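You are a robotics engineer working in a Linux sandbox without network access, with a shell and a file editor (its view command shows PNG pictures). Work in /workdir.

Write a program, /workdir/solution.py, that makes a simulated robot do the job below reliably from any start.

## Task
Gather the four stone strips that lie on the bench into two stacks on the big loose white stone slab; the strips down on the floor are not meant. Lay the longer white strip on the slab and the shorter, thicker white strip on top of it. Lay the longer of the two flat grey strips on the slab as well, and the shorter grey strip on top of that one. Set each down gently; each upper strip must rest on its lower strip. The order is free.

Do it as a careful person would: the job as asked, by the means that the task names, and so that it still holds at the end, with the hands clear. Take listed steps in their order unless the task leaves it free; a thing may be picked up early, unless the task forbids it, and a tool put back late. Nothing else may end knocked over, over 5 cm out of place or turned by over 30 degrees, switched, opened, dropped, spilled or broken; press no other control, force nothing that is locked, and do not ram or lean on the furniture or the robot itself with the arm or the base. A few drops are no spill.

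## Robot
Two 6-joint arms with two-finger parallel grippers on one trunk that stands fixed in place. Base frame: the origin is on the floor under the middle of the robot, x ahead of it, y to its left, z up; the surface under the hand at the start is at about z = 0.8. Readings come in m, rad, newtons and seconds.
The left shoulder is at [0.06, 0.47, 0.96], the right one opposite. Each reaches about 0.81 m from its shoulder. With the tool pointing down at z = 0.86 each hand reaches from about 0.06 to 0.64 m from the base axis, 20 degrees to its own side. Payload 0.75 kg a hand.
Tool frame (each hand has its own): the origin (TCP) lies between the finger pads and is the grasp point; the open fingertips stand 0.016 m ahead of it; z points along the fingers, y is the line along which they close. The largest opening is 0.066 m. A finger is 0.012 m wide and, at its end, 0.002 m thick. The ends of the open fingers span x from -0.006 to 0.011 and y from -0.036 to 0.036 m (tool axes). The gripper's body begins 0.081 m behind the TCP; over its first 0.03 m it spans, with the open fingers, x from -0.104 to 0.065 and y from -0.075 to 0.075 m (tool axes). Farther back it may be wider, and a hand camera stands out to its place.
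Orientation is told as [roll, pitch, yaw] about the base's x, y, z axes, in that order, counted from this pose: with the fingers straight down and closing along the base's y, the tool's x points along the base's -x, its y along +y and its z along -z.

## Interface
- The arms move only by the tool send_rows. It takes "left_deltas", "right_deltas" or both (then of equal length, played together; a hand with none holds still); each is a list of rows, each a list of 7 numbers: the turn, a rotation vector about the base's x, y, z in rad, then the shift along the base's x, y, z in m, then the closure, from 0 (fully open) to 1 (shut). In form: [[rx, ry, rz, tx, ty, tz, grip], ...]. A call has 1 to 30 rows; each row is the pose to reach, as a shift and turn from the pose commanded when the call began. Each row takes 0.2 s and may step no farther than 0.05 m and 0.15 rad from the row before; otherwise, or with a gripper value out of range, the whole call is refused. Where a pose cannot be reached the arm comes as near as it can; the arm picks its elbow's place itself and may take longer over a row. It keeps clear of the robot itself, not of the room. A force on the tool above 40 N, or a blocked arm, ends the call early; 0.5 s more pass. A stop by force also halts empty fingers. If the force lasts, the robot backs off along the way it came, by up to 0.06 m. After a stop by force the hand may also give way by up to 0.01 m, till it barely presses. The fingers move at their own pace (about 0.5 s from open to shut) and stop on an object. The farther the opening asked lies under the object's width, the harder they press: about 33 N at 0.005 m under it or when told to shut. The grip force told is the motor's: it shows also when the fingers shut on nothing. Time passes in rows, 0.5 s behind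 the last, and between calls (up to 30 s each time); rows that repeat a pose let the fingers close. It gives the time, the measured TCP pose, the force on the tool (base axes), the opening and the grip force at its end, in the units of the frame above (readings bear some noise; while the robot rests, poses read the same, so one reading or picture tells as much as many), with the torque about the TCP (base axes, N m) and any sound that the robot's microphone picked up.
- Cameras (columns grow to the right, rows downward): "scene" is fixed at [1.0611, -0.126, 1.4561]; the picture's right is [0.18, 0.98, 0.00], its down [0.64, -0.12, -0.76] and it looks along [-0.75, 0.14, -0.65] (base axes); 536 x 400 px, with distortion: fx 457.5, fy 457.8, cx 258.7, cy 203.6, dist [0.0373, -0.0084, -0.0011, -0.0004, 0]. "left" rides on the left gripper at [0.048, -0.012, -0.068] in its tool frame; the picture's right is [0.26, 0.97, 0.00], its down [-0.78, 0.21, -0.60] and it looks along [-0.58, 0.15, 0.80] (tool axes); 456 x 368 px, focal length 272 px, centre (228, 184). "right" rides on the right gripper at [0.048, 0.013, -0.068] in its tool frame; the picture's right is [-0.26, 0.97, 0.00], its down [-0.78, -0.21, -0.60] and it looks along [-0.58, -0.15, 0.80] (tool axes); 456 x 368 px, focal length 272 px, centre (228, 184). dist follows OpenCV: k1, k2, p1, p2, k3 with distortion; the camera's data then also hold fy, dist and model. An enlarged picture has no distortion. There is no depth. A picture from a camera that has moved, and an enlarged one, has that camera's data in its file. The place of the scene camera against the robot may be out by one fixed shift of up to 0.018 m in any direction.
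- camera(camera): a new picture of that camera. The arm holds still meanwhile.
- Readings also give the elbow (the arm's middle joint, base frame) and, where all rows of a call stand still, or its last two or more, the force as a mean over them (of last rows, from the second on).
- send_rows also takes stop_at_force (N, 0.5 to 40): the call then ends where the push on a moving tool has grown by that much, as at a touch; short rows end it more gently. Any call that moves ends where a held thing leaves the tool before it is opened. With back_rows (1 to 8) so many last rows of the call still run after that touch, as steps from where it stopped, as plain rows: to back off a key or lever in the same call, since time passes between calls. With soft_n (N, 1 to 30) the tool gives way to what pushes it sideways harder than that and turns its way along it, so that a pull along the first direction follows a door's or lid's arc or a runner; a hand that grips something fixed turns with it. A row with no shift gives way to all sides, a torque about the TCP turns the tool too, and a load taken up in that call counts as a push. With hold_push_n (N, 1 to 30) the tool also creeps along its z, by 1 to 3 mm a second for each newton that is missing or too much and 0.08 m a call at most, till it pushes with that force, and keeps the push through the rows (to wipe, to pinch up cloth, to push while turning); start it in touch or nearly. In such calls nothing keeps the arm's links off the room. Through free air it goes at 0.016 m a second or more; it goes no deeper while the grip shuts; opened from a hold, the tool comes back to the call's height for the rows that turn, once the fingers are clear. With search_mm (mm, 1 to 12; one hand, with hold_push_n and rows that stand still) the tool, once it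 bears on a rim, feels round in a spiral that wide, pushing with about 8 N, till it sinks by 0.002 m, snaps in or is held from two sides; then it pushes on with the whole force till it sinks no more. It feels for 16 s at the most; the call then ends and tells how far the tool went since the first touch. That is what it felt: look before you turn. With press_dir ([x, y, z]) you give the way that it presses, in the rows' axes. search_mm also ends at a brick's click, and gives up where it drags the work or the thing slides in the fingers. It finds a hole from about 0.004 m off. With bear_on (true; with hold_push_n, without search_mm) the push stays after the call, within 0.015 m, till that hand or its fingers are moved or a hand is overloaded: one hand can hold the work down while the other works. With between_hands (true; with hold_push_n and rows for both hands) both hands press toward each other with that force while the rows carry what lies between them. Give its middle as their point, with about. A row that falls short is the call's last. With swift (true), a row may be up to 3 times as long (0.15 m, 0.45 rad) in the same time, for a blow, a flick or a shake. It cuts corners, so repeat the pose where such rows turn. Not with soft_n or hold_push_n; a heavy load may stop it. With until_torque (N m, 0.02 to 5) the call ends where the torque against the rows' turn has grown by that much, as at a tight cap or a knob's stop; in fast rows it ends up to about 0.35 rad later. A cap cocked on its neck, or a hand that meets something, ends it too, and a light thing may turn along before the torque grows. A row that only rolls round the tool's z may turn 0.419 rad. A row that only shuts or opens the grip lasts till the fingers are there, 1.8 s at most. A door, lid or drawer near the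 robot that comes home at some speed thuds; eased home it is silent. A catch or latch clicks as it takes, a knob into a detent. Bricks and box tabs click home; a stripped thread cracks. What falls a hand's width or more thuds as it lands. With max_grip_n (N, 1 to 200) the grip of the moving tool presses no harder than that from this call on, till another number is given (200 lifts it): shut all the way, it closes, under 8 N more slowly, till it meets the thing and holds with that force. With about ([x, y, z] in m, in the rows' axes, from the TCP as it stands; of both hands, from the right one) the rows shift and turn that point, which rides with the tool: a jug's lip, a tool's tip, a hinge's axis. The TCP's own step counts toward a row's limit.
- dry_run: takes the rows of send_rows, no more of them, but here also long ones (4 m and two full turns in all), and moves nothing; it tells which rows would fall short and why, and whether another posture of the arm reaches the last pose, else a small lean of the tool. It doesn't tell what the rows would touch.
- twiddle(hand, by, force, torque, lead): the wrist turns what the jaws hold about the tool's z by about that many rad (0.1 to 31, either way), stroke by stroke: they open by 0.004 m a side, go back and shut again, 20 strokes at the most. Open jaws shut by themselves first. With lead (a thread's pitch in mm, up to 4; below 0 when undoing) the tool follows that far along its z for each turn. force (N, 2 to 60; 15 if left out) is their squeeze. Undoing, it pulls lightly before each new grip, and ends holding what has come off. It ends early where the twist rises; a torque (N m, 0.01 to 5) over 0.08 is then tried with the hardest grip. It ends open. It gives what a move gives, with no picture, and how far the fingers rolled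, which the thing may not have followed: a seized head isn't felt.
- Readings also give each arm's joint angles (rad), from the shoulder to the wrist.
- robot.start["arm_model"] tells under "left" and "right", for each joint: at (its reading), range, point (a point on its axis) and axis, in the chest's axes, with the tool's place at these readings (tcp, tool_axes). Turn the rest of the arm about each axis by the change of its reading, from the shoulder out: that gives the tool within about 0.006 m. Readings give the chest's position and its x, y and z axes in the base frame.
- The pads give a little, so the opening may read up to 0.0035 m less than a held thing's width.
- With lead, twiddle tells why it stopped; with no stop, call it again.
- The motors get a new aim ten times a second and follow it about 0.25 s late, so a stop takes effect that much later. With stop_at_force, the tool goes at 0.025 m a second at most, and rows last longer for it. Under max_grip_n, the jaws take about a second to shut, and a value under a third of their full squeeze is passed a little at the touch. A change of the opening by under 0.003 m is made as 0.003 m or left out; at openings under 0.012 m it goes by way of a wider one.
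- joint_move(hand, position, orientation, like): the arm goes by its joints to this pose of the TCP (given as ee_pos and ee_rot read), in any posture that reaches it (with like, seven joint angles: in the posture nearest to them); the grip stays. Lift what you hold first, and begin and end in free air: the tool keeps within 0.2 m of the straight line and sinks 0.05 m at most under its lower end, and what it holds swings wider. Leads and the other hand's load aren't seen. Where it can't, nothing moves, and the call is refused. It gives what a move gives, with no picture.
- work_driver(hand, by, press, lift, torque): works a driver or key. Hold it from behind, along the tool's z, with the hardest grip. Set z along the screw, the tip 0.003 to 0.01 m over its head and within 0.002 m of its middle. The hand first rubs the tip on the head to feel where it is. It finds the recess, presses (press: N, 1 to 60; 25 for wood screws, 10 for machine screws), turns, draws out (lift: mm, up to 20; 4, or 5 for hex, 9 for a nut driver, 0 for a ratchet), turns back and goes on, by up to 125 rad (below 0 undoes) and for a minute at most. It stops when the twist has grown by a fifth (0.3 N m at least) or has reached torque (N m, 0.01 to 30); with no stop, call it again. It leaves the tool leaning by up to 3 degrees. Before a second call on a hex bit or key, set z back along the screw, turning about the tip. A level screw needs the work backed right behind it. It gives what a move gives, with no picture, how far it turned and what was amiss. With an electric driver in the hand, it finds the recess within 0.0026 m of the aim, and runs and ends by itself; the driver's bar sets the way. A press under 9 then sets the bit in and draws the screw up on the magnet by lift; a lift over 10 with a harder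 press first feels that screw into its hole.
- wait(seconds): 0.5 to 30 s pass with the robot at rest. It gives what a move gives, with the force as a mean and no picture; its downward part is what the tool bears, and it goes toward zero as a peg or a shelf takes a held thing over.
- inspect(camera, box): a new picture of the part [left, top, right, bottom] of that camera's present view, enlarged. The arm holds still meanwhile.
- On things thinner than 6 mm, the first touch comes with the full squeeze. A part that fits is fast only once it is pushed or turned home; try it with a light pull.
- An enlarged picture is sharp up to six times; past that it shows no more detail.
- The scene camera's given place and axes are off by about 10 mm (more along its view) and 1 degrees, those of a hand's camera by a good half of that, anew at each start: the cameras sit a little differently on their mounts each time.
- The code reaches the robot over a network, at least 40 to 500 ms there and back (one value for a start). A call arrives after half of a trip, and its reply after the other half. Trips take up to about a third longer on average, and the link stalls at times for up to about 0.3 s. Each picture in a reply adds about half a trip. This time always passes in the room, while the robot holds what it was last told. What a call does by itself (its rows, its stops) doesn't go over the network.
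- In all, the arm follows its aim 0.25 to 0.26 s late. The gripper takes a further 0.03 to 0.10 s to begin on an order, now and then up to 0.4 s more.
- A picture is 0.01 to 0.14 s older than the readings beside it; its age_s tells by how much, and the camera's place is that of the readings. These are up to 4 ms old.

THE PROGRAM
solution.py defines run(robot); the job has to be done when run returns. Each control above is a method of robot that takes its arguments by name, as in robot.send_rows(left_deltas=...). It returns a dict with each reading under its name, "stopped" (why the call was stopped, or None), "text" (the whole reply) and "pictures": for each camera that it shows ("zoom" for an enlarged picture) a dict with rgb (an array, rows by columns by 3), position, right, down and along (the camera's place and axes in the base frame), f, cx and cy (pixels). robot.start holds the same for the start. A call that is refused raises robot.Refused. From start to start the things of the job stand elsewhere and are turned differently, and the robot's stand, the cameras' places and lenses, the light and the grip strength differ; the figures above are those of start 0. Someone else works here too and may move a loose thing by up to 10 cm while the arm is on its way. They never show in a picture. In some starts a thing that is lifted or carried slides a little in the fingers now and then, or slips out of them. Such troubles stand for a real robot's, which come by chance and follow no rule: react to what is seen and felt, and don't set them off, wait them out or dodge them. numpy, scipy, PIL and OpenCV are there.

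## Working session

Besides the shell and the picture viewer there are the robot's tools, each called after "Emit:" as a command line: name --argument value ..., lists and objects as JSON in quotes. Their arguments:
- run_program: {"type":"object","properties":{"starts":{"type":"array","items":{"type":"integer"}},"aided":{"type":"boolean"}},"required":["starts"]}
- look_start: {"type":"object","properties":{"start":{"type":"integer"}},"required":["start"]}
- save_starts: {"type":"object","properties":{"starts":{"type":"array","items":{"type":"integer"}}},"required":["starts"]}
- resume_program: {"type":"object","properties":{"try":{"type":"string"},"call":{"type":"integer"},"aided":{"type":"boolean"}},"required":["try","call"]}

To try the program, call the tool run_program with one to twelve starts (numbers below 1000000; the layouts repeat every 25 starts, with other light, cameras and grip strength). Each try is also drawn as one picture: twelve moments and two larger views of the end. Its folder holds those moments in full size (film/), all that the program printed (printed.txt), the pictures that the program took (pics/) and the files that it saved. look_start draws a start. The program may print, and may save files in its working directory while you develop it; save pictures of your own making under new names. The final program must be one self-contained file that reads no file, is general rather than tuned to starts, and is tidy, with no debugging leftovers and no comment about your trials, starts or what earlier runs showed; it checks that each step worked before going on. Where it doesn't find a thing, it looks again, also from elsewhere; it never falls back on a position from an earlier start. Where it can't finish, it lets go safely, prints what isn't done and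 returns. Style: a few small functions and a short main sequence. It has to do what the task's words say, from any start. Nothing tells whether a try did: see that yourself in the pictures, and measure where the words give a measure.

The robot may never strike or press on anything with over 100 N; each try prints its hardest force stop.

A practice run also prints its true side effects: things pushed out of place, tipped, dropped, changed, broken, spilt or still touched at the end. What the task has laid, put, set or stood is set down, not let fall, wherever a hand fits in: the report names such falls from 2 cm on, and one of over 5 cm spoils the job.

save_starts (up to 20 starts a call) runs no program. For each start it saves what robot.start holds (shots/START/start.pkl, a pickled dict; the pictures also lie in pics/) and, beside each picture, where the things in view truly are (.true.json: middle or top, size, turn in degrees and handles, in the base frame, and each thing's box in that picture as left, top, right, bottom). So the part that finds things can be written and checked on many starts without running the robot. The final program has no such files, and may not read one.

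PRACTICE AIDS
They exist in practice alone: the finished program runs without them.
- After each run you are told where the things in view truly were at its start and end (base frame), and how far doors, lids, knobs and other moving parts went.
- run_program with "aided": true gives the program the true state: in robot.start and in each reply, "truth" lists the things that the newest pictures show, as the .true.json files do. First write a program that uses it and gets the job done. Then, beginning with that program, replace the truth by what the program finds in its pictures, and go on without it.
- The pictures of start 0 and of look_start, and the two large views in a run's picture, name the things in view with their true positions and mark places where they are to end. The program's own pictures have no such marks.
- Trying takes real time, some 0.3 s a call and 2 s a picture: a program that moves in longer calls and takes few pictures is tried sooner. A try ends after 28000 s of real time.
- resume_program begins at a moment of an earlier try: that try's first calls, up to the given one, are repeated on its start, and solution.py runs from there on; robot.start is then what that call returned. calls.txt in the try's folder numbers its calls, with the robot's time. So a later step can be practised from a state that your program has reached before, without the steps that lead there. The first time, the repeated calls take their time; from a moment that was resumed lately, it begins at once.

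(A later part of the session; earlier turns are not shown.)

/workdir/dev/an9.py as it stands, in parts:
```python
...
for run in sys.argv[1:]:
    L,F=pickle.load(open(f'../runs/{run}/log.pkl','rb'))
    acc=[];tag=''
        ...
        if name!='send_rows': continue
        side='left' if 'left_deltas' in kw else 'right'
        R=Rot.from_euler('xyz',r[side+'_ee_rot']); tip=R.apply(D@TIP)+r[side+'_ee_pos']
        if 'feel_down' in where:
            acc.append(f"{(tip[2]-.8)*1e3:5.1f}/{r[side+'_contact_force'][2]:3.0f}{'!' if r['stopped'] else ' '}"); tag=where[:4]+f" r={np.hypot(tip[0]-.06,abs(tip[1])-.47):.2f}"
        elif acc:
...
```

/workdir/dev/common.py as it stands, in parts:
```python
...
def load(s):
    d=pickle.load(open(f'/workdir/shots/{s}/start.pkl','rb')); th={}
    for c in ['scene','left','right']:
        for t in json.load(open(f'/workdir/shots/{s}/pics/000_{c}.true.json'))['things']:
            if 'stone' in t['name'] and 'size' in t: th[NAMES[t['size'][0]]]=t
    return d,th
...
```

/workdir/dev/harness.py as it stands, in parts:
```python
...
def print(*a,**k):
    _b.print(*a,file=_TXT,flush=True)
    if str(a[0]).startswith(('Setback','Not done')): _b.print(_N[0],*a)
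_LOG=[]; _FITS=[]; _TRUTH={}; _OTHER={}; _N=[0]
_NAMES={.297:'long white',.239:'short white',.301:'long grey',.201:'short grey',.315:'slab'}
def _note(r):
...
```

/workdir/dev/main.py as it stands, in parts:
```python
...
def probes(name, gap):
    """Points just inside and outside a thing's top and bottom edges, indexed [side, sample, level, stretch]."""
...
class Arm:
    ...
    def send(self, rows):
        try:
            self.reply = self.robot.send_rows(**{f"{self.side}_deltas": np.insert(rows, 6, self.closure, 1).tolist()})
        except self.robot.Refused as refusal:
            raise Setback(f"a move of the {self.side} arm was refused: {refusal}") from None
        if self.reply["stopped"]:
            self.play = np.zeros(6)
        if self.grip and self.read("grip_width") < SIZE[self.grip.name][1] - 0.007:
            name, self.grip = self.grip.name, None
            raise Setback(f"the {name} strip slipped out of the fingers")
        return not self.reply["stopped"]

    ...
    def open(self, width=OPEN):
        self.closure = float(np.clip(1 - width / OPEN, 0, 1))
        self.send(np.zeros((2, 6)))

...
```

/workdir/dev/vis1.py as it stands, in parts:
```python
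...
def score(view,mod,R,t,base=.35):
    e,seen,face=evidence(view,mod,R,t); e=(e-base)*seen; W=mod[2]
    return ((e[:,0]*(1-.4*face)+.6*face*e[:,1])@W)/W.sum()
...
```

Emit:
run_program --starts '[7,5,3,4,6,8]' --aided true

```text
start 7: the program ran to its end; ended at 356 s after 215 calls; force stops 0; side effects: none; picture: runs/009_start7/film.png
truly, at the start (base frame, m): stone strip middle [0.382, 0.296, 0.81], turned -174.0 degrees; white stone slab middle [0.356, 0.064, 0.807], turned 81.0 degrees; stone strip middle [0.343, 0.475, 0.815], turned -148.0 degrees; broken stone strip middle [0.499, -0.172, 0.806], turned -10.0 degrees; broken stone strip middle [0.361, -0.363, 0.806], turned -60.0 degrees; rubber stamp middle [0.45, -0.44, 0.839], turned 90.0 degrees; spanner middle [0.665, 0.2, 0.804], turned 94.0 degrees; batch card middle [0.72, -0.1, 0.801], turned 90.0 degrees
truly, at the end (base frame, m): stone strip middle [0.347, 0.136, 0.825], turned 130.0 degrees; white stone slab middle [0.356, 0.064, 0.807], turned 81.0 degrees; stone strip middle [0.349, 0.134, 0.85], turned 130.0 degrees; broken stone strip middle [0.359, -0.001, 0.821], turned -50.0 degrees; broken stone strip middle [0.349, 0.009, 0.833], turned -50.0 degrees; rubber stamp middle [0.45, -0.44, 0.839], turned 90.0 degrees
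truly, parts that move: bench scale tare button slides from 0 (shut) to 2 (open) mm: -0 at the start, -0 to -0 on the way, -0 at the end

start 5: the program ran to its end; ended at 394 s after 214 calls; force stops 0; side effects: none; picture: runs/009_start5/film.png
truly, at the start (base frame, m): stone strip middle [0.474, 0.258, 0.81], turned -2.0 degrees; white stone slab middle [0.394, 0.014, 0.807], turned -166.0 degrees; stone strip middle [0.384, 0.442, 0.815], turned -162.0 degrees; broken stone strip middle [0.45, -0.21, 0.806], turned -180.0 degrees; broken stone strip middle [0.561, -0.31, 0.806], turned 158.0 degrees; spanner middle [0.665, 0.15, 0.804], turned 94.0 degrees
truly, at the end (base frame, m): stone strip middle [0.374, 0.058, 0.825], turned 33.0 degrees; white stone slab middle [0.394, 0.014, 0.807], turned -166.0 degrees; stone strip middle [0.38, 0.06, 0.85], turned -146.0 degrees; broken stone strip middle [0.386, -0.052, 0.821], turned -139.0 degrees; broken stone strip middle [0.387, -0.049, 0.833], turned -139.0 degrees; rubber stamp middle [0.45, -0.49, 0.839], turned 90.0 degrees
truly, parts that move: bench scale tare button slides from 0 (shut) to 2 (open) mm: -0 at the start, -0 to -0 on the way, -0 at the end

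start 3: the program ran to its end; ended at 389 s after 235 calls; force stops 0; side effects: none; picture: runs/009_start3/film.png
truly, at the start (base frame, m): stone strip middle [0.457, 0.245, 0.81], turned 173.0 degrees; white stone slab middle [0.39, 0.0, 0.807], turned -21.0 degrees; stone strip middle [0.465, 0.451, 0.815], turned -87.0 degrees; broken stone strip middle [0.421, -0.225, 0.806], turned -175.0 degrees; broken stone strip middle [0.493, -0.312, 0.806], turned -176.0 degrees; rubber stamp middle [0.45, -0.49, 0.839], turned 90.0 degrees; spanner middle [0.665, 0.15, 0.804], turned 94.0 degrees; batch card middle [0.72, -0.15, 0.801], turned 90.0 degrees; ink pad middle [0.59, -0.46, 0.808], turned 90.0 degrees; finished tile middle [0.59, 0.51, 0.805], turned 91.0 degrees; marble offcut middle [0.751, -0.023, 0.805], turned 64.0 degrees; bench scale tare button middle [0.734, 0.095, 0.819], slid to -0.0 (shut 0.0, open 0.002)
truly, at the end (base frame, m): stone strip middle [0.408, 0.044, 0.825], turned -175.0 degrees; white stone slab middle [0.39, 0.0, 0.807], turned -21.0 degrees; stone strip middle [0.405, 0.044, 0.85], turned 4.0 degrees; broken stone strip middle [0.371, -0.042, 0.821], turned -178.0 degrees; broken stone strip middle [0.369, -0.042, 0.833], turned -178.0 degrees; rubber stamp middle [0.45, -0.49, 0.839], turned 90.0 degrees
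truly, parts that move: bench scale tare button slides from 0 (shut) to 2 (open) mm: -0 at the start, -0 to -0 on the way, -0 at the end
17 Setback: the long grey strip has been moved.

start 4: the program ran to its end; ended at 353 s after 237 calls; force stops 0; side effects: none; picture: runs/009_start4/film.png
truly, at the start (base frame, m): stone strip middle [0.37, 0.153, 0.81], turned 2.0 degrees; white stone slab middle [0.37, -0.035, 0.807], turned 178.0 degrees; stone strip middle [0.374, 0.395, 0.815], turned 21.0 degrees; broken stone strip middle [0.432, -0.218, 0.806], turned 4.0 degrees; broken stone strip middle [0.392, -0.369, 0.806], turned 44.0 degrees; rubber stamp middle [0.45, -0.49, 0.839], turned 90.0 degrees; spanner middle [0.665, 0.15, 0.804], turned 94.0 degrees; ink pad middle [0.59, -0.46, 0.808], turned 90.0 degrees; batch card middle [0.72, -0.15, 0.801], turned 90.0 degrees; bench scale tare button middle [0.734, 0.095, 0.819], slid to -0.0 (shut 0.0, open 0.002)
truly, at the end (base frame, m): stone strip middle [0.365, 0.019, 0.825], turned 15.0 degrees; white stone slab middle [0.37, -0.035, 0.807], turned 178.0 degrees; stone strip middle [0.369, 0.019, 0.85], turned 15.0 degrees; broken stone strip middle [0.362, -0.091, 0.821], turned 23.0 degrees; broken stone strip middle [0.363, -0.091, 0.833], turned 23.0 degrees; rubber stamp middle [0.45, -0.49, 0.839], turned 90.0 degrees
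truly, parts that move: bench scale tare button slides from 0 (shut) to 2 (open) mm: -0 at the start, -0 to -0 on the way, -0 at the end
130 Setback: the long white strip slipped out of the fingers.

start 6: the program ran to its end; ended at 348 s after 210 calls; force stops 0; side effects: none; picture: runs/009_start6/film.png
truly, at the start (base frame, m): stone strip middle [0.415, 0.336, 0.81], turned -6.0 degrees; white stone slab middle [0.441, 0.057, 0.807], turned 11.0 degrees; stone strip middle [0.381, 0.414, 0.815], turned 172.0 degrees; broken stone strip middle [0.413, -0.212, 0.806], turned 2.0 degrees; broken stone strip middle [0.45, -0.26, 0.806], turned -180.0 degrees; spanner middle [0.665, 0.2, 0.804], turned 94.0 degrees
truly, at the end (base frame, m): stone strip middle [0.433, 0.095, 0.825], turned 36.0 degrees; white stone slab middle [0.441, 0.057, 0.807], turned 11.0 degrees; stone strip middle [0.433, 0.097, 0.85], turned -144.0 degrees; broken stone strip middle [0.414, -0.022, 0.821], turned 37.0 degrees; broken stone strip middle [0.42, -0.016, 0.833], turned -143.0 degrees; rubber stamp middle [0.45, -0.44, 0.839], turned 90.0 degrees
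truly, parts that move: bench scale tare button slides from 0 (shut) to 2 (open) mm: -0 at the start, -0 to -0 on the way, -0 at the end

start 8: the program ran to its end; ended at 429 s after 244 calls; force stops 0; side effects: none; picture: runs/009_start8/film.png
truly, at the start (base frame, m): stone strip middle [0.492, 0.25, 0.81], turned 174.0 degrees; white stone slab middle [0.421, 0.04, 0.807], turned 7.0 degrees; stone strip middle [0.531, 0.345, 0.815], turned -15.0 degrees; broken stone strip middle [0.489, -0.192, 0.806], turned 9.0 degrees; broken stone strip middle [0.391, -0.343, 0.806], turned -41.0 degrees; grease-spotted tile middle [0.42, 0.7, 0.805], turned 90.0 degrees; scored tile middle [0.64, 0.67, 0.805], turned 87.0 degrees; slurry-stained tile middle [0.64, 0.83, 0.805], turned 92.0 degrees
truly, at the end (base frame, m): stone strip middle [0.42, 0.102, 0.825], turned -153.0 degrees; white stone slab middle [0.421, 0.04, 0.807], turned 7.0 degrees; stone strip middle [0.421, 0.1, 0.85], turned 27.0 degrees; broken stone strip middle [0.398, -0.008, 0.821], turned 27.0 degrees; broken stone strip middle [0.402, -0.003, 0.833], turned 27.0 degrees; rubber stamp middle [0.5, -0.49, 0.839], turned 90.0 degrees
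truly, parts that move: bench scale tare button slides from 0 (shut) to 2 (open) mm: -0 at the start, -0 to -0 on the way, -0 at the end
64 Setback: the fingers didn't shut on the short grey strip.
```

```bash
cd /workdir/dev && cat > score.py <<'E'
# score.py RUNPREFIX : end state from the logged truth, top forces, probe effects
import pickle,sys,glob,numpy as np
N={.297:'long white',.239:'short white',.301:'long grey',.201:'short grey',.315:'slab'}
for d in sorted(glob.glob(f'../runs/{sys.argv[1]}*')):
    L,F=pickle.load(open(d+'/log.pkl','rb')); T={}; out=[]; before=None; fmax=0; probes=[]
    for name,where,kw,r in L:
        if where.startswith('check') and before is None: before=dict(T)
        for t in r.get('truth',[]) or []:
            if 'stone' in t['name'] and t.get('size') and t['size'][0] in N: T[N[t['size'][0]]]=t
        if not where.startswith('check') and before:
            probes.append(max(np.linalg.norm(np.subtract(T[n]['centre'],before[n]['centre'])) for n in before)*1e3); before=None
        if name=='send_rows': fmax=max(fmax,r[('left' if 'left_deltas' in kw else 'right')+'_contact_force'][2])
    for c in('grey','white'):
        a,b=T['long '+c],T['short '+c]; y=np.radians(a['yaw']); v=np.subtract(b['centre'],a['centre'])*1e3
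        out.append(f"{c}: along {v[0]*np.cos(y)+v[1]*np.sin(y):4.0f} across {-v[0]*np.sin(y)+v[1]*np.cos(y):3.0f} dz {v[2]:3.0f} skew {(b['yaw']-a['yaw']+90)%180-90:3.0f}")
    print(d[8:],' | '.join(out),'| Fz max',fmax,'| probe shifts',np.round(probes,0))
E
python score.py 009; cd ..; grep -n -B22 -A12 "didn't shut" runs/009_start8/log.txt | cut -c1-190; grep -h "check" runs/009_start{7,3}/log.txt | cut -c1-150 | head -30
```

```text
009_start3 grey: along    2 across  -0 dz  12 skew   0 | white: along    3 across  -0 dz  25 skew  -1 | Fz max 19.2 | probe shifts [0. 0.]
009_start4 grey: along    1 across  -0 dz  12 skew   0 | white: along    4 across  -1 dz  25 skew   0 | Fz max 31.9 | probe shifts [1. 0.]
009_start5 grey: along   -3 across  -2 dz  12 skew   0 | white: along    6 across  -2 dz  25 skew   1 | Fz max 20.2 | probe shifts [4. 0.]
009_start6 grey: along    8 across   1 dz  12 skew   0 | white: along    1 across   2 dz  25 skew   0 | Fz max 25.1 | probe shifts [3. 0.]
009_start7 grey: along  -14 across  -1 dz  12 skew   0 | white: along   -3 across  -0 dz  25 skew   0 | Fz max 30.2 | probe shifts [0. 0.]
009_start8 grey: along    6 across   3 dz  12 skew   0 | white: along    0 across   2 dz  25 skew   0 | Fz max 20.8 | probe shifts [1. 1.]
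45- 41 right touch_down.feel_down         tip [ 0.3982 -0.012   0.8167] yaw 29.9 err [-8.  4. -4.] [-0.6 -2.6 -3.8] F [-5.1 -6.7  1.4] w 0.0334 
46- 42 right touch_down.feel_down         tip [ 0.3991 -0.01    0.8163] yaw 30.4 err [-0.  0.  6.] [ 0.3 -0.6  2.6] F [ -7.  -10.4   5.3] w 0.0334 
47- 43 right touch_down.feel_down         tip [ 0.3995 -0.0094  0.8162] yaw 30.6 err [ 6. -3.  3.] [0.4 0.6 2.9] F [ 8.3 11.7 13.6] w 0.0334 
48- 46 right withdraw.rise                tip [ 0.3961 -0.0086  0.878 ] yaw 30.5 err [ 7.  2. -0.] [0.4 5.1 1.9] F [-0.2 -1.8 -8. ] w 0.0536 
49- 48 right withdraw.go                  tip [ 0.231  -0.2956  1.0486] yaw -0.3 err [ 12. -33.  -5.] [ 1.   4.4 18.6] F [6.5 8.5 5.1] w 0.0657 
50-51 SURVEY {'slab': [0.47], 'long white': [0.48, 0.08, 0.48], 'short white': [0.47, 0.08, 0.47], 'long grey': [0.31, 0.14, 0.1], 'short grey': [0.11, 0.43, 0.1]} checked set()
51-      slab         [0.4073 0.012  0.8   ] 7.0 truth [0.421, 0.04, 0.807] 7.0 tilt 0
52-      long white   [0.4817 0.2229 0.8   ] -5.9 truth [0.492, 0.25, 0.81] 174.0 tilt 0
53-      short white  [0.5209 0.3176 0.8   ] -14.0 truth [0.531, 0.345, 0.815] -15.0 tilt 0
54-      long grey    [ 0.3846 -0.0365  0.815 ] 27.8 truth [0.398, -0.008, 0.821] 27.0 tilt 0
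55-      short grey   [ 0.3756 -0.3775  0.8   ] -41.4 truth [0.391, -0.343, 0.806] -41.0 tilt 0
56-=== PICK short grey
57- 52 right pick.overview.go             tip [ 0.2887 -0.261   0.9115] yaw -41.7 err [-14.  15.  -5.] [-2.8 -4.4 -3.5] F [1.  1.7 6.2] w 0.0657 
58-   fit#29 pick.overview.locate ['short grey'] [ 0.354  -0.3451  0.8   ] yaw -38.5 score 0.20/1.00 tilt [-4.9 -4.3] 0.2s
59- 56 right pick.hover.go                tip [ 0.3511 -0.3478  0.8355] yaw -38.5 err [-1. 10. -0.] [-3.7 -2.1 -1.5] F [1.4 2.2 5.8] w 0.0437 
60-   fit#30 pick.hover.locate ['short grey'] [ 0.3576 -0.3447  0.8   ] yaw -38.3 score 0.10/0.68 tilt [-5.3 -6. ] 0.1s
61-   UNMOVED short grey True call 59
62- 60 right pick.feel_down               tip [ 0.3569 -0.3469  0.824 ] yaw -38.0 err [-7.  7.  4.] [-1.5 -1.6 -0.5] F [-10.2  -5.1   2.8] w 0.0437 
63- 61 right pick.feel_down               tip [ 0.3566 -0.3473  0.8129] yaw -38.4 err [-5.  2. -2.] [-1.8 -1.9 -1.5] F [2.3 1.2 7.1] w 0.0437 
64-      TRUTH short grey [0.394, -0.341, 0.806] -42.0 tilt 0 [0.8, 0.812]
65- 62 right pick.feel_down               tip [ 0.3606 -0.3446  0.8118] yaw -38.7 err [ 4. -9. -5.] [2.2 0.7 4.1] F [-12.9  -7.1  15.6] w 0.0429 
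66-      TRUTH short grey [0.386, -0.351, 0.806] -42.0 tilt 0 [0.8, 0.812]
67:Setback: the fingers didn't shut on the short grey strip.
68- 66 right withdraw.rise                tip [ 0.3533 -0.3376  0.8755] yaw -38.7 err [-3. -3.  2.] [0.4 0.5 3.6] F [-0.8 -1.2 -9.4] w 0.0201 
69- 68 right withdraw.go                  tip [ 0.2323 -0.3003  1.0333] yaw -0.4 err [ 3. -5. -7.] [ 2.3 -0.3  3.3] F [ 1.3  0.6 -8.8] w 0.0654 
70-71 SURVEY {'slab': [0.47], 'long white': [0.48, 0.08, 0.49], 'short white': [0.47, 0.08, 0.47], 'long grey': [0.31, 0.16, 0.11], 'short grey': [0.1, 0.42, 0.09]} checked set()
71-      slab         [0.4076 0.0122 0.8   ] 7.2 truth [0.421, 0.04, 0.807] 7.0 tilt 0
72-      long white   [0.4817 0.2229 0.8   ] -5.9 truth [0.492, 0.25, 0.81] 174.0 tilt 0
73-      short white  [0.521  0.3176 0.8   ] -13.9 truth [0.531, 0.345, 0.815] -15.0 tilt 0
74-      long grey    [ 0.3846 -0.0365  0.815 ] 27.7 truth [0.398, -0.008, 0.821] 27.0 tilt 0
75-      short grey   [ 0.3708 -0.3854  0.8   ] -40.8 truth [0.386, -0.351, 0.806] -42.0 tilt 0
76-=== PICK short grey
77- 72 right pick.overview.go             tip [ 0.2566 -0.2741  0.9136] yaw -40.1 err [-17.   6.  12.] [-1.4 -0.  -1.4] F [0.8 1.3 6.3] w 0.0654 
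78-   fit#44 pick.overview.locate ['short grey'] [ 0.3908 -0.3409  0.8   ] yaw -37.3 score 0.27/1.00 tilt [-2.6  0.2] 0.1s
79- 76 right pick.hover.go                tip [ 0.3902 -0.3406  0.8358] yaw -37.1 err [ 1. 13.  3.] [-1.5  0.9 -1.2] F [-10.   -3.8   2.4] w 0.0445 
9 SURVEY {'slab': [0.5], 'long white': [0.53, 0.08, 0.53], 'short white': [0.16, 0.08, 0.48], 'long grey': [0.35, 0.37, 0.1], 'short grey': [0.12, 0.3
53 SURVEY {'slab': [0.45], 'long white': [0.53, 0.08, 0.53], 'short white': [0.12, 0.08, 0.48], 'long grey': [0.4, 0.09, 0.1], 'short grey': [0.12, 0.
100 SURVEY {'slab': [0.44], 'long white': [0.53, 0.07, 0.53], 'short white': [0.16, 0.08, 0.48]} checked set()
101 right check.go                     tip [ 0.3596 -0.0069  0.9061] yaw -45.9 err [-27.  18.   4.] [ -2.   -1.7 -12.9] F [-14.4 -23.4  -4.6] w 0.0655
103 right check.go                     tip [ 0.3635 -0.0099  0.8663] yaw -46.4 err [-16.   8.  -5.] [ 1.9 -4.7 -2.7] F [ 9.2 15.1  2.6] w 0.0 
104 right check.go                     tip [ 0.3636 -0.0079  0.8627] yaw -46.4 err [-3.  6. -5.] [ 2.  -2.7 -6.3] F [13.8 18.5  0.9] w 0.0 
105 right check.go                     tip [ 0.3591 -0.0048  0.8638] yaw -46.0 err [-7.  3.  2.] [-2.5  0.4 -5.2] F [-0.9 -2.5 -8.1] w 0.0 
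106 right check.feel_down              tip [ 0.3599 -0.0043  0.853 ] yaw -46.0 err [-1.  1.  2.] [-1.7  0.9 -0.9] F [1.8 4.2 5.4] w 0.0 
107 right check.feel_down              tip [ 0.3616 -0.0067  0.8461] yaw -46.0 err [-0. -0.  2.] [ 0.  -1.6 -1.3] F [1.2 3.2 4.5] w 0.0 
108 right check.feel_down              tip [ 0.3626 -0.0056  0.8421] yaw -46.3 err [ 3. -3. -3.] [ 1.  -0.4 -1. ] F [ -7.7 -12.8   1. ] w 0.0 
109 right check.feel_down              tip [ 0.3635 -0.0043  0.8405] yaw -46.4 err [ 8. -5. -5.] [1.9 0.9 1.4] F [-4.5 -6.9  2.8] w 0.0 
110 right check.feel_down              tip [ 0.3628 -0.0041  0.8364] yaw -46.5 err [-2.  5. -2.] [-0.7  0.2 -1.1] F [ 9.4 13.5 13.3] w 0.0 
111 right check.feel_down              tip [ 0.3628 -0.0041  0.8364] yaw -46.3 err [13. -7. -3.] [1.2 1.  3. ] F [11.1 15.  12.8] w 0.0 
112 right check.feel_down              tip [ 0.3629 -0.0041  0.8365] yaw -46.1 err [ 1. -1.  3.] [0.  0.  3.1] F [ 2.2  2.7 14.4] w 0.0 
113 right check.feel_down              tip [ 0.363  -0.004   0.8364] yaw -46.1 err [-0. -0. -0.] [0.1 0.1 2.9] F [ 4.8  6.5 19.7] w 0.0 
115 right check.rise                   tip [ 0.3621 -0.0042  0.8923] yaw -45.9 err [-11.   5.   2.] [ 0.   1.  -4.2] F [-0.1  0.3 -8.6] w 0.0 
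122 SURVEY {'slab': [0.44], 'long white': [0.53, 0.07, 0.53], 'short white': [0.16, 0.08, 0.48]} checked {'short grey'}
160 SURVEY {'slab': [0.42], 'long white': [0.3, 0.07, 0.23], 'short white': [0.15, 0.08, 0.48]} checked {'short grey'}
201 SURVEY {'slab': [0.39]} checked {'short grey'}
202 left check.go                     tip [0.3464 0.1402 0.9342] yaw -47.2 err [22. 13. 11.] [ -2.3   3.7 -10.8] F [-10.8  14.   -3.1] w 0.0658 
204 left check.go                     tip [0.3474 0.1384 0.8912] yaw -47.7 err [12.  9.  3.] [-1.3  1.8 -3.8] F [ 2.8 -2.6  6.3] w 0.0 
205 left check.feel_down              tip [0.3478 0.1372 0.8761] yaw -47.9 err [ 8.  5. -1.] [-0.9  0.6 -5.1] F [ 3.3 -3.6  7. ] w 0.0 
206 left check.feel_down              tip [0.3478 0.1366 0.8648] yaw -47.9 err [ 7.  6. -1.] [-1.   0.  -6.8] F [ 4.2 -4.9  6.5] w 0.0 
207 left check.feel_down              tip [0.348  0.1365 0.8647] yaw -47.9 err [ 0.  3. -1.] [-0.7 -0.1  2.9] F [ 4.2 -6.1 16.4] w 0.0 
209 left check.rise                   tip [0.349  0.1352 0.9238] yaw -48.0 err [-1.  1. -2.] [ 1.  -1.4 -1. ] F [-1.5  2.  -9.9] w 0.0 
215 SURVEY {'slab': [0.4]} checked {'short grey', 'short white'}
9 SURVEY {'slab': [0.5], 'long white': [0.49, 0.05, 0.49], 'short white': [0.16, 0.15, 0.48], 'long grey': [0.43, 0.44, 0.14], 'short grey': [0.18, 0.
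23 SURVEY {'slab': [0.5], 'long white': [0.49, 0.1, 0.49], 'short white': [0.18, 0.12, 0.49], 'long grey': [0.41, 0.42, 0.14], 'short grey': [0.18, 0.
60 SURVEY {'slab': [0.5], 'long white': [0.49, 0.16, 0.5], 'short white': [0.09, 0.11, 0.48], 'long grey': [0.4, 0.17, 0.14], 'short grey': [0.22, 0.4
106 SURVEY {'slab': [0.5], 'long white': [0.49, 0.11, 0.49], 'short white': [0.14, 0.14, 0.48]} checked set()
```

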